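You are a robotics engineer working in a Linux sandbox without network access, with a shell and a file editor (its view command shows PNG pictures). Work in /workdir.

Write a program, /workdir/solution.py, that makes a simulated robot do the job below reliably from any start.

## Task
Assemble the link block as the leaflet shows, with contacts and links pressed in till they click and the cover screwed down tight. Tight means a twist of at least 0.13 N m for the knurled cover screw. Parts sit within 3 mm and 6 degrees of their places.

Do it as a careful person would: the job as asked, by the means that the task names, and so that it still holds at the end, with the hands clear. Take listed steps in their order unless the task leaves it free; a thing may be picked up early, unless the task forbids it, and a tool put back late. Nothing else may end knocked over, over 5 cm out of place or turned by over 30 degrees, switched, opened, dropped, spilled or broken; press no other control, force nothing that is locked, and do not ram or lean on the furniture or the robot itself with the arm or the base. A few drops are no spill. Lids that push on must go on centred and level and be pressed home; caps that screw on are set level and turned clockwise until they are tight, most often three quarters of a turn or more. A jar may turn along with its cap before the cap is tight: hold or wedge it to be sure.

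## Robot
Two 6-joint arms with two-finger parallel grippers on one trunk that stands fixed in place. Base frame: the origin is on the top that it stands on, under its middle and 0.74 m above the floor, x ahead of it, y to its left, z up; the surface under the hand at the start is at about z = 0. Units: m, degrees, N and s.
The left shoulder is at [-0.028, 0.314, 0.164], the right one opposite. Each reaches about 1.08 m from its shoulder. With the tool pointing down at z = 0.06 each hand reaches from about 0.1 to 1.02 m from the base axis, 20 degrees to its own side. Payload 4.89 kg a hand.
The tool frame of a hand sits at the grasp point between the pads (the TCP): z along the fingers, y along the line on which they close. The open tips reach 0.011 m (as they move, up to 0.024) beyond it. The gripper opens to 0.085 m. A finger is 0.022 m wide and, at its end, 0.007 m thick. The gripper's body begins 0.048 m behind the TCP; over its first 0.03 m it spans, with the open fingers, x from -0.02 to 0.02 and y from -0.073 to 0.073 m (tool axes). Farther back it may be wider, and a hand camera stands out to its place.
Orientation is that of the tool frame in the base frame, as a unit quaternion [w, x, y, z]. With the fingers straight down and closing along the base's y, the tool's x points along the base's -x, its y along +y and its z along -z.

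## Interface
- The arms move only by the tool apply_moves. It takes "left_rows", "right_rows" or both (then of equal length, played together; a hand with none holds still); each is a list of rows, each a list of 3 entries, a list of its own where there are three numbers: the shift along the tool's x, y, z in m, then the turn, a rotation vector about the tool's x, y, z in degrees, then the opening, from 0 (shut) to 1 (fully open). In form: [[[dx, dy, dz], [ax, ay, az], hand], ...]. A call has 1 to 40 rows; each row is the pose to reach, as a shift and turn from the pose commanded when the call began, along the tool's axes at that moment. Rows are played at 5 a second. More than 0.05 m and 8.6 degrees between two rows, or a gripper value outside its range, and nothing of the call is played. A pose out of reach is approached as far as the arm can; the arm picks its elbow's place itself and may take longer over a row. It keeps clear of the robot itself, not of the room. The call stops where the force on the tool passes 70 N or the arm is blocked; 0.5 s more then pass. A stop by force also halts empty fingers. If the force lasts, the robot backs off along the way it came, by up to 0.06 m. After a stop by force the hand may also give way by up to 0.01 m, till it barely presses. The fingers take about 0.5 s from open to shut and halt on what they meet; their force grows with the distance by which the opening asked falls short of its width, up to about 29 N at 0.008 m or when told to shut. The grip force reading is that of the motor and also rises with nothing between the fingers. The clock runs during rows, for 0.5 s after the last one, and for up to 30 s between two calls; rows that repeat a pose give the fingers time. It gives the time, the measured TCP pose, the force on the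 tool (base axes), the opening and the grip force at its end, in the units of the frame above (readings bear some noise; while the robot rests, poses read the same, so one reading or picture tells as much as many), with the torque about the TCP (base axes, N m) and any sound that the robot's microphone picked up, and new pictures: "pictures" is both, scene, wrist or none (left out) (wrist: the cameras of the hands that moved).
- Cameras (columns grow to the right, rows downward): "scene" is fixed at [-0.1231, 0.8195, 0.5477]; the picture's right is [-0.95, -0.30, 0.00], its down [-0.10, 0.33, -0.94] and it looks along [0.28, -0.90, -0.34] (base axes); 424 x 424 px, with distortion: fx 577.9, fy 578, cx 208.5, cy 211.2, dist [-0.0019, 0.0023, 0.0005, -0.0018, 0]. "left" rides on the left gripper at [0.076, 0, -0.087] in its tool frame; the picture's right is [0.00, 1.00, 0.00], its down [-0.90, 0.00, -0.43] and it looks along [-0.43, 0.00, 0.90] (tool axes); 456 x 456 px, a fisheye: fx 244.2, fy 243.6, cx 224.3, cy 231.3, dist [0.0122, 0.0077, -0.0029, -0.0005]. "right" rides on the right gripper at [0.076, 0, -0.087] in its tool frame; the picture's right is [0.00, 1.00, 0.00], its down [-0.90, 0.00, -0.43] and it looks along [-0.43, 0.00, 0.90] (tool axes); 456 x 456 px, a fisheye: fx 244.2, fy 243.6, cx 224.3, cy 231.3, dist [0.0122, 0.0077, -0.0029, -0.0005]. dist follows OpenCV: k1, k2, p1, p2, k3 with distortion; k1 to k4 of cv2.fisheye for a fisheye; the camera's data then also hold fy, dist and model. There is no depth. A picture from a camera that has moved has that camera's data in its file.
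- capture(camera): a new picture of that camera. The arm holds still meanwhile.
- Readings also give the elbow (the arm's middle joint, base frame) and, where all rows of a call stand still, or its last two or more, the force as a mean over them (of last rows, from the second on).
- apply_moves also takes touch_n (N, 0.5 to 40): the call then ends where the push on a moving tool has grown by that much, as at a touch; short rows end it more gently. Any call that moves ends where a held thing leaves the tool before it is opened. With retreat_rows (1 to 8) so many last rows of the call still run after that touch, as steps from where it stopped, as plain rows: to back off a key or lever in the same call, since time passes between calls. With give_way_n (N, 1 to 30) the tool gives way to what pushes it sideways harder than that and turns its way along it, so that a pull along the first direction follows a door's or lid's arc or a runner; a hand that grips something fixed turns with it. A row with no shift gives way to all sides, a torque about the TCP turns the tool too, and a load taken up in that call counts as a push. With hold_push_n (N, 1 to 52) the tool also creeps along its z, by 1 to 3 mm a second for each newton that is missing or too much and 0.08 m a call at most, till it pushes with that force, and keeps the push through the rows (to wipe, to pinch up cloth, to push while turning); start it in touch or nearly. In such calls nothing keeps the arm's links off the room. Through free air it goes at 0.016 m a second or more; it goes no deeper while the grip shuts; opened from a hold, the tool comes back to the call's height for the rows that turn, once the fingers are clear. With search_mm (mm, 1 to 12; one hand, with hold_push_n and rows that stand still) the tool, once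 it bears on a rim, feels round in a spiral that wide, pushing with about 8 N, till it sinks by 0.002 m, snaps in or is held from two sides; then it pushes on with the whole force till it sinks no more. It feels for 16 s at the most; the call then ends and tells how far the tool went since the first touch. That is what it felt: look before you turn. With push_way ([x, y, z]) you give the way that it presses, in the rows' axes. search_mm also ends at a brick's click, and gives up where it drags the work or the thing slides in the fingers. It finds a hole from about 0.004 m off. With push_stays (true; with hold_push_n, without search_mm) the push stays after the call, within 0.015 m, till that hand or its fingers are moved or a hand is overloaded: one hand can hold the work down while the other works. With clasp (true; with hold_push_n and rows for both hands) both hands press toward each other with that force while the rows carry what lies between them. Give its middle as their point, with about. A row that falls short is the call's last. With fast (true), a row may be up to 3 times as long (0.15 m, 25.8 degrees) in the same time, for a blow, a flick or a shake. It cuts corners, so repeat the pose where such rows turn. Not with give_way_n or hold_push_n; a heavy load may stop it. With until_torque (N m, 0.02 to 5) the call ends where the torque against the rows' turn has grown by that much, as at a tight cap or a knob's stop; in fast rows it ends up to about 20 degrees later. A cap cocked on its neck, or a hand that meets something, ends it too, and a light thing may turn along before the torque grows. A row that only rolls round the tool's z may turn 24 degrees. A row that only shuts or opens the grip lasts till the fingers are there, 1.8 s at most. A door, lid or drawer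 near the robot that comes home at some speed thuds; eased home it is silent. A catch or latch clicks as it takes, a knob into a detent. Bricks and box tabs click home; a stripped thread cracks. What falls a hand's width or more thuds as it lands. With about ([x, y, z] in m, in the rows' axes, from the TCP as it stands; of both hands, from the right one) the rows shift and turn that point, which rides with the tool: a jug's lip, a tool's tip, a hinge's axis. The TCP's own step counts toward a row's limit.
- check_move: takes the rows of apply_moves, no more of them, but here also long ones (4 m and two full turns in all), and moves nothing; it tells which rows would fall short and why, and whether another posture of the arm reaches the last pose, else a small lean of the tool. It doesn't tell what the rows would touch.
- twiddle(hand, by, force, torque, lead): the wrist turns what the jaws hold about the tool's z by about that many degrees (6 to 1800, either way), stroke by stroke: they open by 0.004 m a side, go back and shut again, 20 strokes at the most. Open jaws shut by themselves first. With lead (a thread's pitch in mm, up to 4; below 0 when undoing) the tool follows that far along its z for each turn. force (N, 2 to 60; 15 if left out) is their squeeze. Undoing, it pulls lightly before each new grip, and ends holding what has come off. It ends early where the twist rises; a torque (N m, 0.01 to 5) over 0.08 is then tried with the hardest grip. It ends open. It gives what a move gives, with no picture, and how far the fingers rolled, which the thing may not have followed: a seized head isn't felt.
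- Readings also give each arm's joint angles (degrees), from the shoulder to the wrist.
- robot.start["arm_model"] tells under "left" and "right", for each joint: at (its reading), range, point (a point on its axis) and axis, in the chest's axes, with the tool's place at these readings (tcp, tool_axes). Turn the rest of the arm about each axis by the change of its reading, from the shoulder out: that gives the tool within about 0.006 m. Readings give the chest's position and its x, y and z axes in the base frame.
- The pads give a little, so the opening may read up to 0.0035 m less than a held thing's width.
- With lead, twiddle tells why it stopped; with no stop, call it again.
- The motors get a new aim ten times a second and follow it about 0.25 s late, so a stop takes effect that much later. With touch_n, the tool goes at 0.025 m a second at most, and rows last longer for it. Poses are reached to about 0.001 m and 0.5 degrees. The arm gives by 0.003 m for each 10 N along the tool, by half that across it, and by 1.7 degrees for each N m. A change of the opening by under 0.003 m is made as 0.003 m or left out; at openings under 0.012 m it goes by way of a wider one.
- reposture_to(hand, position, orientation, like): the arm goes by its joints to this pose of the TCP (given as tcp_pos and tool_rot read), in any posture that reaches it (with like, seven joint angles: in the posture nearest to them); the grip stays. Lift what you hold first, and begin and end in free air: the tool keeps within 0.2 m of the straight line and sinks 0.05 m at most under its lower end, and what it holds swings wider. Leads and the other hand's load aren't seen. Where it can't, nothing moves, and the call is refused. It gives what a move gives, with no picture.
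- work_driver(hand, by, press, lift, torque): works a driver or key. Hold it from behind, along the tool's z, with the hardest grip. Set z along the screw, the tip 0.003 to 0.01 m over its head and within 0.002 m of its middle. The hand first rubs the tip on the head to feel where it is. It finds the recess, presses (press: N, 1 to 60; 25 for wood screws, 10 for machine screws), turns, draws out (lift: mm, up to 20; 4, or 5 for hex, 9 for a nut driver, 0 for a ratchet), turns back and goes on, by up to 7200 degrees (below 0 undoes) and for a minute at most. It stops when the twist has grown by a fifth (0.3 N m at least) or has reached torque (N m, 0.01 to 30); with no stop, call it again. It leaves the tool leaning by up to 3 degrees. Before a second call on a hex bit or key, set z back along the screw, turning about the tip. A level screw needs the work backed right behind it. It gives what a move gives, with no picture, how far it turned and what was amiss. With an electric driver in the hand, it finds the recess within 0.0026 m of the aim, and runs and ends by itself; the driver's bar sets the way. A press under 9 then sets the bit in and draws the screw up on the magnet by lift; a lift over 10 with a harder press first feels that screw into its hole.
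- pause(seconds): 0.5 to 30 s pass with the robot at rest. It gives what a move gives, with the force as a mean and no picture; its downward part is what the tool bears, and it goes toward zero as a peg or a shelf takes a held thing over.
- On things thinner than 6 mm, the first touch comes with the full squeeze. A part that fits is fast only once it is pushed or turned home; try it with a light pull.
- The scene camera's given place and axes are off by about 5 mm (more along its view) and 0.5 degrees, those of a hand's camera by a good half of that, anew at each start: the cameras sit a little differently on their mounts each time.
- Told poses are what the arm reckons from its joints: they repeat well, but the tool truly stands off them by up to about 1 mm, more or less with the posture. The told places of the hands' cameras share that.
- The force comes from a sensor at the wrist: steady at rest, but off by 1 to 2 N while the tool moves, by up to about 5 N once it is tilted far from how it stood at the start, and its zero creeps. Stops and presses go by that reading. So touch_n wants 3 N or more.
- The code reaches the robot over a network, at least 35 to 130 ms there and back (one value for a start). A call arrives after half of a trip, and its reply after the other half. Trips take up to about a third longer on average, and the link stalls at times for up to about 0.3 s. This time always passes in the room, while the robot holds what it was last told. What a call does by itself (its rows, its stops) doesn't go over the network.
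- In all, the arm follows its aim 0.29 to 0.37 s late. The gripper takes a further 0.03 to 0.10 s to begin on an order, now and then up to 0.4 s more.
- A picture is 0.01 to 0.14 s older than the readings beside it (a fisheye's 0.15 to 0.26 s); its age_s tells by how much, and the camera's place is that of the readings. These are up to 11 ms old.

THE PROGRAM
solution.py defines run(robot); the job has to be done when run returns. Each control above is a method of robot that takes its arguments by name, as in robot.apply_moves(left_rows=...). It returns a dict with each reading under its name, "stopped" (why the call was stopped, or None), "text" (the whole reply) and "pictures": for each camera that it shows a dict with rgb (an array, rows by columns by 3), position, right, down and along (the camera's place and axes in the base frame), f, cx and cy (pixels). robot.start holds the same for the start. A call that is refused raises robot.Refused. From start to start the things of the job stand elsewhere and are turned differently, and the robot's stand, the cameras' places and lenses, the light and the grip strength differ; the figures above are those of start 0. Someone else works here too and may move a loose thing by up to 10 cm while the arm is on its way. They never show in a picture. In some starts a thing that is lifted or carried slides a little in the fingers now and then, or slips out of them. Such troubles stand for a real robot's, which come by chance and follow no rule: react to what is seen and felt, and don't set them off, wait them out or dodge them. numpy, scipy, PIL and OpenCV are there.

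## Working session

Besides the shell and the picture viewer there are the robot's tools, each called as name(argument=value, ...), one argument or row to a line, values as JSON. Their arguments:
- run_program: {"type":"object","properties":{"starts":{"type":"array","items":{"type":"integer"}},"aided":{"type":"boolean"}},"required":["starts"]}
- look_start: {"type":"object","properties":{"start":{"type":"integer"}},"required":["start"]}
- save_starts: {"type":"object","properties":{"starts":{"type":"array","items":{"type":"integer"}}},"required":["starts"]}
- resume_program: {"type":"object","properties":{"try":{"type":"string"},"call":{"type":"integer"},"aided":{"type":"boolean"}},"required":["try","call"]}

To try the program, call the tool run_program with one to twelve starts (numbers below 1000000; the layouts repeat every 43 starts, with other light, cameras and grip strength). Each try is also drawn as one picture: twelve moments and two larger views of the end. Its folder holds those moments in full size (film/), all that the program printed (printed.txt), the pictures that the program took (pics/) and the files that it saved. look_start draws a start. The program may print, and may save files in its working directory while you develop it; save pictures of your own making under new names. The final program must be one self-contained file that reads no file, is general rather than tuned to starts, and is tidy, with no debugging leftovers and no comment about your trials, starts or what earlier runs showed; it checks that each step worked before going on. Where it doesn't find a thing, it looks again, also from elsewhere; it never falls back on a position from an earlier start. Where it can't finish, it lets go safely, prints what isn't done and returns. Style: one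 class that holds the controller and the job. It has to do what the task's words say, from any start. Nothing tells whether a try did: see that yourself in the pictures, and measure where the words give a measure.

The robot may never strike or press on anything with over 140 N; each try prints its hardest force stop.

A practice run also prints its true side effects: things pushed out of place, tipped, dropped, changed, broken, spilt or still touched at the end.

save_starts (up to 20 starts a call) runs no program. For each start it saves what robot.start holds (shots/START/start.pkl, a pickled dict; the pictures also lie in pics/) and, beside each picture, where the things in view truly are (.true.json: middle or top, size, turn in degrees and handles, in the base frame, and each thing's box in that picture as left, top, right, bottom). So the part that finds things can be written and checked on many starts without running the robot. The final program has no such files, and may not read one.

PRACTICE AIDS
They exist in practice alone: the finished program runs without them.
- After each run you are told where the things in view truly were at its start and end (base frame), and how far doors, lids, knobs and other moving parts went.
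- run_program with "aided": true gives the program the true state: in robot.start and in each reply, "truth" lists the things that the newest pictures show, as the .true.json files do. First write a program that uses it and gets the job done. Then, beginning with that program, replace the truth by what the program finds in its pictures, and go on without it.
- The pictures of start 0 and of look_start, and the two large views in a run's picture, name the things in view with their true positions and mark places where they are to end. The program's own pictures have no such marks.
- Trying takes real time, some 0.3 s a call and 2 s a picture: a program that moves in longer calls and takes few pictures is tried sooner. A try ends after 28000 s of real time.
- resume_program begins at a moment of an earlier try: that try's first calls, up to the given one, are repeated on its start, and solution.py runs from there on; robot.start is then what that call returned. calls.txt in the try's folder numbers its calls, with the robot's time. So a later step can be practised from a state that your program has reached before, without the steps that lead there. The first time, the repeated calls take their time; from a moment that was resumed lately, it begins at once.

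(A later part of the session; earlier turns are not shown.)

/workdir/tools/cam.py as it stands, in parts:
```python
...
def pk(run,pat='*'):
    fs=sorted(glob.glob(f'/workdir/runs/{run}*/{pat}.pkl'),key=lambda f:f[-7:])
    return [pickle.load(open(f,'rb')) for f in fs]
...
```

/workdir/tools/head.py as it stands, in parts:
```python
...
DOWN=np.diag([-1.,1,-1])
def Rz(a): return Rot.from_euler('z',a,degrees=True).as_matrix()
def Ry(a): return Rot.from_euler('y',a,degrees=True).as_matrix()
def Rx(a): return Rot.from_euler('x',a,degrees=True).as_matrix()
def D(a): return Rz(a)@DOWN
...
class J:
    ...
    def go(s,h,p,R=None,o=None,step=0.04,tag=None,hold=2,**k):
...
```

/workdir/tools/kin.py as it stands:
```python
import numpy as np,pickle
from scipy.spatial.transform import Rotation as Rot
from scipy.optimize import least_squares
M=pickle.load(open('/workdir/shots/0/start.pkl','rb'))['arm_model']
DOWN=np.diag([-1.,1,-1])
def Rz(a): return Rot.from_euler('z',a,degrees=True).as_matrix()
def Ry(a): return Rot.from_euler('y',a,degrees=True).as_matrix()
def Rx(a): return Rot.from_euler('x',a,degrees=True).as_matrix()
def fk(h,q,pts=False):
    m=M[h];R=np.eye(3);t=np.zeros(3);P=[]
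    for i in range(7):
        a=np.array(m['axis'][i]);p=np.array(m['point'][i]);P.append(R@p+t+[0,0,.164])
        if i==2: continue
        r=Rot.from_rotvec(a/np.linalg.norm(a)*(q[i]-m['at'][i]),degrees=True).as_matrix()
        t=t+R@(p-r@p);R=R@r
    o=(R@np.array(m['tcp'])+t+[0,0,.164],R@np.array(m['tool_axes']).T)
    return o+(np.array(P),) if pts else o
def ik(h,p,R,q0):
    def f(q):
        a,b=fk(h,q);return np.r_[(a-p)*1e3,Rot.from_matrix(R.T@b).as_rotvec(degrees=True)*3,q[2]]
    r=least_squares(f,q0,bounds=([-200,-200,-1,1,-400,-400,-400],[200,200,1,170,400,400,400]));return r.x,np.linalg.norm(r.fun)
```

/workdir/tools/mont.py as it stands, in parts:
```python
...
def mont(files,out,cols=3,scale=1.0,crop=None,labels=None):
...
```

```bash
cd /workdir; cat runs/010*/printed.txt | cut -c1-200 | head -52
```

```text
go r [ 0.3  -0.27  0.3 ] [0.2999, -0.2699, 0.2996] F [-0.6, -0.8, 0.5] o 0.0081 0.1 
go r [ 0.3  -0.26  0.6 ] [0.3001, -0.2597, 0.5996] F [-0.4, 0.0, -0.1] o 0.0081 0.2 
[6.1, -17.3, 0.0, 63.4, 46.1, 90.1, 6.2] [-0.0661, -0.4271, 0.57]
go l [0.35 0.   0.25] [0.3492, -0.0002, 0.2499] F [-0.3, 0.1, -0.6] o 0.0387 0.1 
go l [ 0.33 -0.25  0.16] [0.329, -0.2498, 0.1603] F [-0.6, -0.7, -0.1] o 0.0387 0.1 
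link [0.18, -0.391] 8 [(0, '2,meet:0.03'), (10, '2,meet:0.028'), (15, '2,meet:0.026'), (20, '2,meet:0.024'), (30, '2,meet:0.019')]
link [0.187, -0.436] 8 [(0, '2,meet:0.03'), (10, '2,meet:0.034'), (15, '2,meet:0.034'), (20, '2,meet:0.033'), (30, '2,meet:0.033')]
link [0.193, -0.482] 8 [(0, '2,meet:0.051'), (10, '2,meet:0.013'), (15, '2,meet:0.014'), (20, '2,meet:0.031'), (30, '2,meet:0.04')]
link [0.185, -0.469] -9 [(0, '2,meet:0.043'), (10, '2,meet:0.026'), (15, '2,meet:0.026'), (20, '2,meet:0.026'), (30, '2,meet:0.024')]
link [0.199, -0.378] -9 [(0, '2,meet:0.004'), (10, 'ok'), (15, 'ok'), (20, 'ok'), (30, 'ok')]
link [0.191, -0.398] 14 [(0, '2,meet:0.019'), (10, '2,meet:0.02'), (15, '2,meet:0.02'), (20, '2,meet:0.02'), (30, '2,meet:0.019')]
link [0.291, -0.5] 2 [(0, '2,joint:0.052'), (10, 'ok'), (15, 'ok'), (20, 'ok'), (30, 'ok')]
bar [0.281, -0.378] 8 [(0, 'ok'), (10, 'ok'), (20, 'ok'), (30, '3,meet:0.034')]
bar [0.391, -0.447] 2 [(0, '2,joint:0.028'), (10, '2,joint:0.011'), (20, 'ok'), (30, 'ok')]
bar [0.361, -0.443] -9 [(0, '2,joint:0.014'), (10, 'ok'), (20, 'ok'), (30, 'ok')]
screw [0.261, -0.479] [(10, 'ok'), (15, 'ok'), (20, 'ok'), (25, 'ok'), (30, 'ok')]
screw [0.42, -0.494] [(10, '2,joint:0.03'), (15, '2,joint:0.005'), (20, 'ok'), (25, 'ok'), (30, 'ok')]
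cover [0.177, -0.246] [(20, '2,meet:0.025'), (0, '2,meet:0.023'), (-45, '2,meet:0.004'), (-90, '2,meet:0.009'), (-135, '3,meet:0.042'), (-179, '3,meet:0.048')]
cover [0.193, -0.255] [(20, '2,meet:0.01'), (0, '2,meet:0.01'), (-45, 'ok'), (-90, '3,meet:0.057'), (-135, 'ok'), (-179, 'ok')]
cover [0.179, -0.212] [(20, '2,meet:0.013'), (0, '3,meet:0.069'), (-45, '3,meet:0.047'), (-90, 'ok'), (-135, 'ok'), (-179, 'ok')]
con [0.122, -0.081] [(-23, 'ok'), (-60, 'ok'), (-90, 'ok'), (-140, 'ok')]
con [0.126, -0.031] [(-23, 'ok'), (-60, 'ok'), (-90, 'ok'), (-140, 'ok')]
con [0.14, 0.02] [(-23, 'ok'), (-60, 'ok'), (-90, 'ok'), (-140, 'ok')]
--- red
go l [ 0.2345 -0.4083  0.1196] [0.2335, -0.4081, 0.1199] F [0.1, -0.5, -0.4] o 0.0387 0.0 
go l [ 0.2345 -0.4083  0.0496] [0.2338, -0.4081, 0.0497] F [-0.1, -0.7, 0.3] o 0.0387 0.0 
go l [ 0.2345 -0.4083  0.0496] [0.2338, -0.4081, 0.0498] F [-0.1, -0.5, 0.5] o 0.024 29.0 
go l [ 0.2345 -0.4083  0.1346] [0.2339, -0.4081, 0.1349] F [-0.8, -0.3, -1.1] o 0.024 29.4 
go l [ 0.3486 -0.1852  0.1336] [0.3478, -0.1852, 0.1335] F [-0.7, 0.1, -0.5] o 0.024 28.7 
go l [ 0.3486 -0.1852  0.0976] [0.348, -0.1851, 0.0971] F [0.0, -0.5, -1.3] o 0.024 28.7 
go l [ 0.3486 -0.1852  0.0916] [0.3482, -0.1849, 0.092] F [-0.5, -0.6, -1.3] o 0.024 28.2 
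go l [ 0.3486 -0.1852  0.0896] [0.3483, -0.185, 0.0899] F [0.5, -0.9, -1.2] o 0.024 28.8 
go l [ 0.3486 -0.1852  0.0876] [0.3481, -0.1851, 0.0877] F [-0.1, -1.4, -0.7] o 0.024 28.6 
go l [ 0.3486 -0.1852  0.0856] [0.348, -0.1857, 0.0859] F [0.0, -1.0, 0.1] o 0.024 28.5 
go l [ 0.3486 -0.1852  0.0836] [0.3481, -0.1856, 0.084] F [0.4, 0.1, -0.1] o 0.024 28.7 
go l [ 0.3486 -0.1852  0.0816] [0.3479, -0.1854, 0.0822] F [0.1, -2.7, 0.6] o 0.024 28.7 
go l [ 0.3486 -0.1852  0.0796] [0.348, -0.1857, 0.0801] F [0.4, -1.5, -0.5] o 0.024 29.0 
go l [ 0.3486 -0.1852  0.0776] [0.3479, -0.1858, 0.0781] F [0.5, -0.4, -0.1] o 0.024 28.6 
go l [ 0.3486 -0.1852  0.0756] [0.3479, -0.1855, 0.078] F [0.6, -2.7, 3.3] o 0.024 29.3 
go l [ 0.3486 -0.1852  0.0736] [0.3479, -0.1857, 0.0779] F [-0.5, 0.0, 8.2] o 0.024 28.9 
go l [ 0.3486 -0.1852  0.0736] [0.348, -0.1856, 0.0779] F [-0.5, 0.1, 8.1] o 0.024 29.2 
go l [ 0.3486 -0.1852  0.0756] [0.3478, -0.1848, 0.0753] F [-0.3, -0.8, 0.7] o 0.0339 0.0 
go l [ 0.3486 -0.1852  0.1316] [0.3478, -0.1853, 0.1316] F [-0.2, -0.4, -0.6] o 0.0339 0.0 
--- yellow
go l [ 0.2265 -0.4533  0.1196] [0.2252, -0.453, 0.1195] F [0.6, -0.1, -0.4] o 0.0381 0.0 
go l [ 0.2265 -0.4533  0.0496] [0.2253, -0.4531, 0.0498] F [-0.2, -0.2, 0.0] o 0.0381 0.2 
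go l [ 0.2265 -0.4533  0.0496] [0.2254, -0.4531, 0.0498] F [0.3, 0.0, 0.5] o 0.024 28.4 
go l [ 0.2265 -0.4533  0.1346] [0.2252, -0.4529, 0.1345] F [-0.2, -0.6, -0.9] o 0.024 29.0 
go l [ 0.353  -0.225   0.1336] [0.352, -0.2247, 0.1338] F [-0.5, -0.7, -1.2] o 0.024 28.3 
go l [ 0.353  -0.225   0.0976] [0.352, -0.2244, 0.0976] F [-0.7, 0.1, -0.6] o 0.024 28.2 
go l [ 0.353  -0.225   0.0616] [0.3518, -0.2251, 0.0798] F [-1.6, 0.0, -1.2] o 0.024 29.1 ['heard: snap', "stopped in row 8 (left hand): TOUCH
go l [ 0.3518 -0.2251  0.0798] [0.3528, -0.2247, 0.081] F [-0.4, -0.1, -0.1] o 0.0339 0.1 
```

```bash
cd /workdir; python3 - <<'E'
import sys; sys.path.insert(0,'tools')
from cam import *; from mont import mont
from kin import fk
P=pk('010')
mont([np.ascontiguousarray(P[i]['pic']['rgb'][::-1,::-1][110:380,60:400]) for i in [1,2,4,5,6,7]],'v/a.png',3,1.6)
for q in ([50,-5,0,45,40,90,50],[60,-5,0,45,40,90,60],[60,0,0,50,50,90,60]): print(fk('right',q)[0].round(3),fk('right',q,1)[2][[3,4]].round(3).tolist())
E
cat tools/head.py - > solution.py <<'E'
import re
def run(robot):
    j=J(robot); h='left'
    j.go(h,[0.35,0.1,0.25],D(-45),o=0.45)
    j.go('right',[0.3,-0.27,0.4],D(0),o=0.1)
    j.go('right',[0.3,-0.2,0.68],D(0))
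    r=j.go('right',[0.13,-0.06,0.68],D(0)); print(r['right_joint angles'],r['right_elbow'])
    j.go(h,[0.33,-0.3,0.16],D(-90),tag='l',pictures='both')
    def ok(p,R,o=0.45):
        p0,R0=j.cmd[h]; p=np.array(p)-R[:,2]*0.0235
        rv=list(Rot.from_matrix(R0.T@R).as_rotvec(degrees=True))
        rows=[[[0,0,0],rv,o]]+[[list(R0.T@(p+d-p0)),rv,o] for d in([0.04,0.01,0.05],[0,0,0.015],[0,0,0])]
        r=robot.check_move(left_rows=rows)['text']
        if 'every' in r: return 'ok'
        return ''.join(re.findall(r'row (\d): (?:the arm would )?(\w)',r)[0])+':'+','.join(re.findall(r'short by 0.0?([\d.]+)',r))
    lean=lambda a,t:Rz(a)@Rx(-t)@D(-90)
    for p,a in [([0.18,-0.391],8),([0.187,-0.436],8),([0.193,-0.482],8),([0.185,-0.469],-9),([0.192,-0.424],-9),([0.191,-0.398],14),([0.205,-0.42],0),([0.215,-0.42],0),([0.225,-0.42],0)]:
        print('link',p,a,[(t,ok(p+[0.028],lean(a,t),0.4)) for t in(0,10,20,35,50)],'top',[(t,ok(p+[0.028],Rz(a)@Rx(-t)@D(90),0.4)) for t in(45,)],'across',[(t,ok(p+[0.028],Rz(a)@Ry(t)@D(180.1),0.25)) for t in(0,10,20)])
    for p in [[0.177,-0.246],[0.193,-0.255],[0.179,-0.212]]:
        print('cover',p,[(a,ok(p+[0.028],D(a))) for a in(20,0,-45,-90,-135,-179)])
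E
```

```text
[ 0.16  -0.093  0.646] [[0.031, -0.444, 0.587], [0.193, -0.251, 0.888]]
[ 0.101 -0.08   0.646] [[0.035, -0.449, 0.587], [0.162, -0.23, 0.888]]
[ 0.144 -0.006  0.599] [[0.054, -0.416, 0.589], [0.204, -0.156, 0.841]]
```

View /workdir/v/a.png

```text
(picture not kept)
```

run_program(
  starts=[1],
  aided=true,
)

```text
start 1: the program ran to its end; ended at 19 s after 104 calls; force stops 0; side effects: none; picture: runs/011_start1/film.png
truly, at the start (base frame, m): blue contact base middle [0.344, -0.241, 0.036], turned -96.0 degrees; white phase barrier middle [0.281, -0.377, 0.027], turned -82.0 degrees; white phase barrier middle [0.287, -0.418, 0.027], turned -82.0 degrees; amber clear cover middle [0.208, -0.236, 0.032], turned -75.0 degrees; heavy fork contact middle [0.284, 0.025, 0.024], turned -81.0 degrees; heavy fork contact middle [0.252, -0.033, 0.024], turned -140.0 degrees; heavy fork contact middle [0.336, -0.003, 0.024], turned -108.0 degrees; heavy fork contact middle [0.305, -0.062, 0.024], turned -90.0 degrees; heavy fork contact middle [0.389, -0.032, 0.024], turned -97.0 degrees; heavy fork contact middle [0.358, -0.09, 0.024], turned -77.0 degrees; red blade link middle [0.187, -0.436, 0.023], turned -82.0 degrees; yellow blade link middle [0.193, -0.482, 0.023], turned -82.0 degrees; blue blade link middle [0.18, -0.391, 0.023], turned -82.0 degrees; knurled cover screw middle [0.268, -0.47, 0.018], turned 48.0 degrees; knurled cover screw middle [0.321, -0.462, 0.018], turned 68.0 degrees; green kit board middle [0.321, -0.032, 0.008], turned -118.0 degrees
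truly, at the end (base frame, m): blue contact base middle [0.344, -0.241, 0.036], turned -96.0 degrees; white phase barrier middle [0.281, -0.377, 0.027], turned -82.0 degrees; white phase barrier middle [0.287, -0.418, 0.027], turned -82.0 degrees; amber clear cover middle [0.208, -0.236, 0.032], turned -75.0 degrees; heavy fork contact middle [0.284, 0.025, 0.024], turned -81.0 degrees; heavy fork contact middle [0.252, -0.033, 0.024], turned -140.0 degrees; heavy fork contact middle [0.336, -0.003, 0.024], turned -108.0 degrees; heavy fork contact middle [0.305, -0.062, 0.024], turned -90.0 degrees; heavy fork contact middle [0.389, -0.032, 0.024], turned -97.0 degrees; heavy fork contact middle [0.358, -0.09, 0.024], turned -77.0 degrees; red blade link middle [0.187, -0.436, 0.023], turned -82.0 degrees; yellow blade link middle [0.193, -0.482, 0.023], turned -82.0 degrees; blue blade link middle [0.18, -0.391, 0.023], turned -82.0 degrees; knurled cover screw middle [0.268, -0.47, 0.018], turned 48.0 degrees; knurled cover screw middle [0.321, -0.462, 0.018], turned 68.0 degrees; green kit board middle [0.208, -0.236, 0.011], turned -75.0 degrees
go l [0.35 0.1  0.25] [0.3502, 0.1001, 0.2494] F [-0.4, -0.4, 0.2] o 0.0384 0.0 
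go r [ 0.3  -0.27  0.4 ] [0.2993, -0.2692, 0.3998] F [0.3, 0.8, -0.1] o 0.008 0.0 
go r [ 0.3  -0.2   0.68] [0.2994, -0.1996, 0.6801] F [0.2, -0.1, 0.3] o 0.008 0.1 
go r [ 0.13 -0.06  0.68] [0.129, -0.0602, 0.6803] F [0.1, 0.8, -0.9] o 0.008 0.0 
[57.7, 5.0, 0.0, 26.3, 31.3, 90.0, 57.8] [0.074, -0.3849, 0.5872]
go l [ 0.33 -0.3   0.16] [0.3292, -0.2998, 0.1594] F [0.2, 0.2, 0.0] o 0.0384 0.0 
link [0.18, -0.391] 8 [(0, '3m:32'), (10, '3m:3'), (20, '3m:24'), (35, '3m:07'), (50, '3m:16')] top [(45, '1j:01')] across [(0, '3m:14'), (10, 'ok'), (20, 'ok')]
link [0.187, -0.436] 8 [(0, '3m:29'), (10, '3m:32'), (20, '3m:32'), (35, '3m:3'), (50, '3m:19')] top [(45, '1j:01')] across [(0, '3m:29'), (10, 'ok'), (20, 'ok')]
link [0.193, -0.482] 8 [(0, '2m:26'), (10, '3m:36'), (20, '3m:19'), (35, '3m:28'), (50, '3m:27')] top [(45, '1j:01')] across [(0, '2m:26'), (10, '2j:06'), (20, '2j:12')]
link [0.185, -0.469] -9 [(0, '2m:19'), (10, '3m:21'), (20, '3m:21'), (35, '3m:18'), (50, '3m:19')] top [(45, '3m:15')] across [(0, '2m:19'), (10, '2j:08'), (20, '2j:38')]
link [0.192, -0.424] -9 [(0, '3m:21'), (10, '3m:17'), (20, '3m:08'), (35, '3m:05'), (50, '4m:14')] top [(45, '3m:03')] across [(0, '3m:06'), (10, 'ok'), (20, 'ok')]
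link [0.191, -0.398] 14 [(0, '3m:2'), (10, '3m:2'), (20, '3m:19'), (35, '3m:1'), (50, '3m:14')] top [(45, '1j:02')] across [(0, '4m:13'), (10, 'ok'), (20, 'ok')]
link [0.205, -0.42] 0 [(0, '4m:04'), (10, 'ok'), (20, 'ok'), (35, 'ok'), (50, 'ok')] top [(45, 'ok')] across [(0, 'ok'), (10, 'ok'), (20, 'ok')]
link [0.215, -0.42] 0 [(0, 'ok'), (10, 'ok'), (20, 'ok'), (35, 'ok'), (50, 'ok')] top [(45, 'ok')] across [(0, 'ok'), (10, 'ok'), (20, 'ok')]
link [0.225, -0.42] 0 [(0, 'ok'), (10, 'ok'), (20, 'ok'), (35, 'ok'), (50, 'ok')] top [(45, 'ok')] across [(0, 'ok'), (10, 'ok'), (20, 'ok')]
cover [0.177, -0.246] [(20, 'ok'), (0, 'ok'), (-45, 'ok'), (-90, 'ok'), (-135, 'ok'), (-179, 'ok')]
cover [0.193, -0.255] [(20, 'ok'), (0, 'ok'), (-45, 'ok'), (-90, 'ok'), (-135, 'ok'), (-179, 'ok')]
cover [0.179, -0.212] [(20, 'ok'), (0, 'ok'), (-45, 'ok'), (-90, 'ok'), (-135, 'ok'), (-179, 'ok')]
```

```bash
cd /workdir; cat runs/011*/printed.txt | cut -c1-250 | head -9
```

```text
go l [0.35 0.1  0.25] [0.3502, 0.1001, 0.2494] F [-0.4, -0.4, 0.2] o 0.0384 0.0 
go r [ 0.3  -0.27  0.4 ] [0.2993, -0.2692, 0.3998] F [0.3, 0.8, -0.1] o 0.008 0.0 
go r [ 0.3  -0.2   0.68] [0.2994, -0.1996, 0.6801] F [0.2, -0.1, 0.3] o 0.008 0.1 
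go r [ 0.13 -0.06  0.68] [0.129, -0.0602, 0.6803] F [0.1, 0.8, -0.9] o 0.008 0.0 
[57.7, 5.0, 0.0, 26.3, 31.3, 90.0, 57.8] [0.074, -0.3849, 0.5872]
go l [ 0.33 -0.3   0.16] [0.3292, -0.2998, 0.1594] F [0.2, 0.2, 0.0] o 0.0384 0.0 
link [0.18, -0.391] 8 [(0, '3m:32'), (10, '3m:3'), (20, '3m:24'), (35, '3m:07'), (50, '3m:16')] top [(45, '1j:01')] across [(0, '3m:14'), (10, 'ok'), (20, 'ok')]
link [0.187, -0.436] 8 [(0, '3m:29'), (10, '3m:32'), (20, '3m:32'), (35, '3m:3'), (50, '3m:19')] top [(45, '1j:01')] across [(0, '3m:29'), (10, 'ok'), (20, 'ok')]
link [0.193, -0.482] 8 [(0, '2m:26'), (10, '3m:36'), (20, '3m:19'), (35, '3m:28'), (50, '3m:27')] top [(45, '1j:01')] across [(0, '2m:26'), (10, '2j:06'), (20, '2j:12')]
```

```bash
cd /workdir; tail -1 runs/010*/calls.txt; cat tools/head.py - > solution.py <<'E'
import re
def run(robot):
    j=J(robot); h='left'
    j.go('right',[0.3,-0.2,0.66],D(0))
    r=j.go('right',[0.13,-0.07,0.64],D(0)); print(r['right_joint angles'],r['right_elbow'])
    B=np.array([0.3539,-0.2328,0.]); by=6.4
    off=lambda R:-R[:,2]*0.0238
    j.go(h,[0.39,-0.41,0.13],D(-11),o=0.2,tag='t')
    for k,(c,sy) in enumerate([([0.344,-0.39],.02),([0.335,-0.431],-.02)]):
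        print('--- barrier',k)
        t=0 if k==0 else 20
        R=Rz(-11)@Ry(-t)@DOWN; L=np.array(c+[0.038])
        j.go(h,L+off(R)+[0,0,0.07],R,o=0.17)
        j.go(h,L+off(R),R,step=0.02,tag='b')
        j.go(h,L+off(R),o=0,hold=1)
        j.go(h,L+off(R)+[0,0,0.085],step=0.02,tag='b')
        R=Rz(by)@Ry(-t)@DOWN
        S=B+Rz(by)@[0,sy,0]+off(R)
        j.go(h,S+[0,0,0.123],R,hold=0)
        j.go(h,S+[0,0,0.07],R,step=0.02,tag='b')
        j.go(h,S+[0,0,0.045],step=0.003,touch_n=5,tag='b')
        j.go(h,j.cmd[h][0],o=0.09,hold=1)
        j.go(h,S+[0,0,0.12],tag='b')
    print('--- cover')
    R=D(-23-90+90); L=np.array([0.189,-0.229,0.0285])
    j.go(h,L+off(R)+[0,0,0.09],R,o=0.4,tag='c')
    j.go(h,L+off(R),R,step=0.02)
    j.go(h,L+off(R),o=0,hold=1)
    j.go(h,L+off(R)+[0,0,0.085],step=0.02,tag='c')
    R=D(by); S=B+off(R)
    j.go(h,S+[0,0,0.113],R,hold=0)
    j.go(h,S+[0,0,0.085],R,tag='c')
    j.go(h,S+[0,0,0.06],step=0.003,touch_n=5,tag='c')
    j.go(h,j.cmd[h][0],o=0.35,hold=1)
    j.go(h,S+[0,0,0.13],tag='c')
    lean=lambda a,t:Rz(a)@Rx(-t)@D(-90)
    print('--- screw')
    R=lean(10,22); L=np.array([0.301,-0.474,0.0215])
    j.go(h,L+off(R)+[0,0,0.10],R,o=0.42)
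    j.go(h,L+off(R),R,step=0.02,tag='s')
    j.go(h,L+off(R),o=0,hold=1)
    j.go(h,L+off(R)+[0,0,0.10],step=0.02,tag='s')
    S=B+Rz(by)@[0,0.07,0]+off(R)
    j.go(h,S+[0,0,0.12],R,hold=0)
    j.go(h,S+[0,0,0.094],R,tag='s')
    j.go(h,S+[0,0,0.07],step=0.003,touch_n=4,tag='s')
    for t in j.last['truth']:
        if 'screw' in t['name'] or 'barr' in t['name'] or 'amber' in t['name']: print(t['name'],t['centre'],t['yaw'],t['tilt'],t['foot_top_z'])
    j.go(h,j.cmd[h][0],o=0.35,hold=1)
    j.go(h,S+[0,0,0.12],tag='s')
    for t in j.last['truth']:
        if 'screw' in t['name']: print(t['name'],t['centre'],t['yaw'],t['tilt'],t['foot_top_z'])
E
```

```text
232 266.4 s apply_moves
```

resume_program(
  try="010_start0",
  call=232,
  aided=true,
)

```text
start 0: the program ran to its end; ended at 338 s after 39 calls; force stops 0; side effects: none; picture: runs/012_start0/film.png
truly, at the start (base frame, m): blue contact base middle [0.354, -0.233, 0.036], turned -84.0 degrees; white phase barrier middle [0.342, -0.389, 0.027], turned -101.0 degrees; white phase barrier middle [0.334, -0.431, 0.027], turned -101.0 degrees; amber clear cover middle [0.189, -0.229, 0.032], turned -113.0 degrees; heavy fork contact middle [0.24, 0.028, 0.024], turned -71.0 degrees; heavy fork contact middle [0.22, -0.035, 0.024], turned -129.0 degrees; heavy fork contact middle [0.298, 0.01, 0.024], turned -97.0 degrees; heavy fork contact middle [0.278, -0.053, 0.024], turned -80.0 degrees; heavy fork contact middle [0.355, -0.009, 0.024], turned -86.0 degrees; heavy fork contact middle [0.335, -0.072, 0.024], turned -66.0 degrees; red blade link middle [0.233, -0.416, 0.023], turned -101.0 degrees; yellow blade link middle [0.225, -0.461, 0.023], turned -101.0 degrees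; blue blade link middle [0.242, -0.37, 0.023], turned -101.0 degrees; knurled cover screw middle [0.3, -0.473, 0.018], turned 29.0 degrees; knurled cover screw middle [0.353, -0.483, 0.018], turned 50.0 degrees; link block leaflet middle [0.543, -0.283, 0.133], turned -94.0 degrees
truly, at the end (base frame, m): blue contact base middle [0.354, -0.233, 0.036], turned -84.0 degrees; white phase barrier middle [0.352, -0.213, 0.046], turned -84.0 degrees; white phase barrier middle [0.356, -0.253, 0.046], turned -84.0 degrees; amber clear cover middle [0.354, -0.233, 0.079], turned -84.0 degrees; heavy fork contact middle [0.371, -0.191, 0.031], turned -84.0 degrees; heavy fork contact middle [0.328, -0.195, 0.031], turned -84.0 degrees; red blade link middle [0.35, -0.193, 0.05], turned -83.0 degrees; knurled cover screw middle [0.346, -0.163, 0.08], turned 32.0 degrees; knurled cover screw middle [0.355, -0.483, 0.018], turned 50.0 degrees; green kit board middle [0.288, -0.022, 0.008], turned -108.0 degrees; green kit board middle [0.189, -0.229, 0.011], turned -113.0 degrees; link block leaflet middle [0.543, -0.283, 0.133], turned -94.0 degrees; black pressure gauge middle [0.354, 0.137, 0.041], turned -68.0 degrees; green kit board middle [0.288, -0.426, 0.008], turned -100.0 degrees; push-in hose tail middle [0.292, 0.137, 0.03], turned 177.0 degrees; blue release collet middle [0.23, 0.137, 0.016], turned -136.0 degrees
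 0.0924] [0.3472, -0.2529, 0.0932] F [-0.9, 0.8, -1.9] o 0.0027 24.1 
go l [ 0.348  -0.2536  0.0674] [0.347, -0.2529, 0.0864] F [0.1, 0.6, -1.5] o 0.0027 23.7 ["stopped in row 5 (left hand): TOUCH
go l [ 0.347  -0.2529  0.0864] [0.347, -0.253, 0.0868] F [-1.1, 0.5, -1.2] o 0.0081 0.1 
go l [ 0.348  -0.2536  0.1424] [0.3482, -0.2537, 0.1429] F [-1.0, 0.5, -2.0] o 0.0081 0.1 
--- cover
go l [ 0.189  -0.229   0.1423] [0.1895, -0.2292, 0.1434] F [-0.3, -0.6, -0.9] o 0.0339 0.0 
go l [ 0.189  -0.229   0.0523] [0.1891, -0.2291, 0.0531] F [0.5, 0.5, -1.1] o 0.0339 0.0 
go l [ 0.189  -0.229   0.0523] [0.1891, -0.2291, 0.0533] F [-0.1, 0.1, -0.3] o 0.0177 29.0 
go l [ 0.189  -0.229   0.1373] [0.1889, -0.2289, 0.1379] F [-0.8, 0.0, -2.2] o 0.0177 28.4 
go l [ 0.3539 -0.2328  0.1368] [0.3537, -0.2328, 0.1369] F [-0.4, 0.2, -1.5] o 0.0177 29.0 
go l [ 0.3539 -0.2328  0.1088] [0.3542, -0.2332, 0.1092] F [-1.1, -0.2, -0.9] o 0.0177 28.6 
go l [ 0.3539 -0.2328  0.0838] [0.354, -0.2334, 0.1001] F [0.0, -0.3, 0.5] o 0.0177 29.3 ["stopped in row 6 (left hand): TOUCH
go l [ 0.354  -0.2334  0.1001] [0.354, -0.2334, 0.1] F [-0.3, -0.1, -0.7] o 0.0297 0.1 
go l [ 0.3539 -0.2328  0.1538] [0.3537, -0.2322, 0.1537] F [-0.5, 0.0, -1.0] o 0.0297 0.0 
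--- screw
go l [ 0.2995 -0.4652  0.1436] [0.3002, -0.4646, 0.1443] F [0.0, 0.2, -1.0] o 0.0357 0.1 
go l [ 0.2995 -0.4652  0.0436] [0.3006, -0.4651, 0.044] F [-0.1, -0.7, 1.0] o 0.0357 0.2 
go l [ 0.2995 -0.4652  0.0436] [0.3005, -0.4651, 0.0442] F [-1.0, -0.5, 0.9] o 0.0201 29.0 
go l [ 0.2995 -0.4652  0.1436] [0.3004, -0.465, 0.1441] F [0.6, -0.8, -1.3] o 0.0201 29.1 
go l [ 0.3445 -0.1545  0.1421] [0.344, -0.1536, 0.1417] F [0.3, -0.8, -0.8] o 0.0201 29.0 
go l [ 0.3445 -0.1545  0.1161] [0.3444, -0.1541, 0.116] F [-0.7, -0.8, -0.5] o 0.0201 28.7 
go l [ 0.3445 -0.1545  0.0921] [0.344, -0.1554, 0.1065] F [0.3, -5.2, -6.6] o 0.0195 29.3 ["stopped in row 5 (left hand): TOUCH
white phase barrier [0.352, -0.213, 0.046] -84.0 0 [0.025, 0.067]
white phase barrier [0.356, -0.252, 0.046] -84.0 0 [0.025, 0.067]
amber clear cover [0.354, -0.233, 0.079] -84.0 0 [0.069, 0.088]
knurled cover screw [0.346, -0.163, 0.08] 31.0 0 [0.069, 0.092]
go l [ 0.344  -0.1554  0.1065] [0.3448, -0.1536, 0.1097] F [-0.1, -0.7, 0.4] o 0.0297 0.1 
go l [ 0.3445 -0.1545  0.1421] [0.3448, -0.1531, 0.1453] F [-0.4, -0.2, -0.5] o 0.0297 0.1 
knurled cover screw [0.346, -0.163, 0.08] 32.0 0 [0.069, 0.092]
knurled cover screw [0.355, -0.483, 0.018] 50.0 0 [0.006, 0.029]
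```

```bash
cd /workdir; cat runs/012*/printed.txt | cut -c1-200 | head -26;  python3 - <<'E'
import sys; sys.path.insert(0,'tools')
from cam import *; from mont import mont
P=pk('012');print(len(P))
mont([np.ascontiguousarray(P[i]['pic']['rgb'][::-1,::-1][110:380,60:400]) for i in [0,3,4,9,12,13,14,17,18,19,20,15]],'v/a.png',4,1.4)
E
```

```text
go r [ 0.3  -0.2   0.66] [0.3, -0.1998, 0.6597] F [-0.1, -1.5, 0.5] o 0.0081 0.1 
go r [ 0.13 -0.07  0.64] [0.1294, -0.0699, 0.64] F [-0.2, -0.7, 0.6] o 0.0081 0.0 
[56.7, -3.8, 0.0, 45.1, 41.3, 90.0, 56.7] [0.0391, -0.4391, 0.5879]
go l [ 0.39 -0.41  0.13] [0.389, -0.4102, 0.1295] F [-0.9, 0.8, -1.2] o 0.0168 0.0 
--- barrier 0
go l [ 0.344  -0.39    0.1318] [0.3432, -0.3898, 0.1315] F [-0.7, 0.0, -0.7] o 0.0135 0.1 
go l [ 0.344  -0.39    0.0618] [0.3434, -0.3901, 0.0619] F [-0.6, 0.1, 0.2] o 0.0135 0.0 
go l [ 0.344  -0.39    0.0618] [0.3433, -0.3901, 0.0619] F [-0.4, 0.4, 0.0] o 0.0027 23.7 
go l [ 0.344  -0.39    0.1468] [0.3432, -0.3899, 0.1465] F [-0.2, 0.1, -0.7] o 0.0027 24.0 
go l [ 0.3517 -0.2129  0.1468] [0.3514, -0.2128, 0.1464] F [-0.6, -0.5, -0.7] o 0.0027 24.1 
go l [ 0.3517 -0.2129  0.0938] [0.3514, -0.2127, 0.0941] F [-0.3, 0.9, -0.7] o 0.0027 23.6 
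go l [ 0.3517 -0.2129  0.0688] [0.3523, -0.2133, 0.0863] F [0.0, -0.1, -1.1] o 0.0027 23.9 ["stopped in row 6 (left hand): TOUCH
go l [ 0.3523 -0.2133  0.0863] [0.351, -0.2126, 0.087] F [-0.7, 0.5, -1.0] o 0.0081 0.0 
go l [ 0.3517 -0.2129  0.1438] [0.3508, -0.2125, 0.145] F [-0.7, -0.1, -1.1] o 0.0081 0.1 
--- barrier 1
go l [ 0.327  -0.4294  0.1304] [0.326, -0.4287, 0.1315] F [-0.4, 1.2, -1.0] o 0.0147 0.0 
go l [ 0.327  -0.4294  0.0604] [0.3262, -0.4287, 0.0617] F [-0.2, 0.9, -0.9] o 0.0147 0.0 
go l [ 0.327  -0.4294  0.0604] [0.3262, -0.4288, 0.0618] F [-0.2, -0.2, -0.4] o 0.0027 24.5 
go l [ 0.327  -0.4294  0.1454] [0.3267, -0.4289, 0.1471] F [-0.5, 0.0, -1.1] o 0.0027 24.2 
go l [ 0.348  -0.2536  0.1454] [0.3471, -0.2527, 0.1458] F [-1.1, 0.7, -1.6] o 0.0027 23.2 
go l [ 0.348  -0.2536  0.0924] [0.3472, -0.2529, 0.0932] F [-0.9, 0.8, -1.9] o 0.0027 24.1 
go l [ 0.348  -0.2536  0.0674] [0.347, -0.2529, 0.0864] F [0.1, 0.6, -1.5] o 0.0027 23.7 ["stopped in row 5 (left hand): TOUCH
go l [ 0.347  -0.2529  0.0864] [0.347, -0.253, 0.0868] F [-1.1, 0.5, -1.2] o 0.0081 0.1 
go l [ 0.348  -0.2536  0.1424] [0.3482, -0.2537, 0.1429] F [-1.0, 0.5, -2.0] o 0.0081 0.1 
--- cover
go l [ 0.189  -0.229   0.1423] [0.1895, -0.2292, 0.1434] F [-0.3, -0.6, -0.9] o 0.0339 0.0 
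21
```

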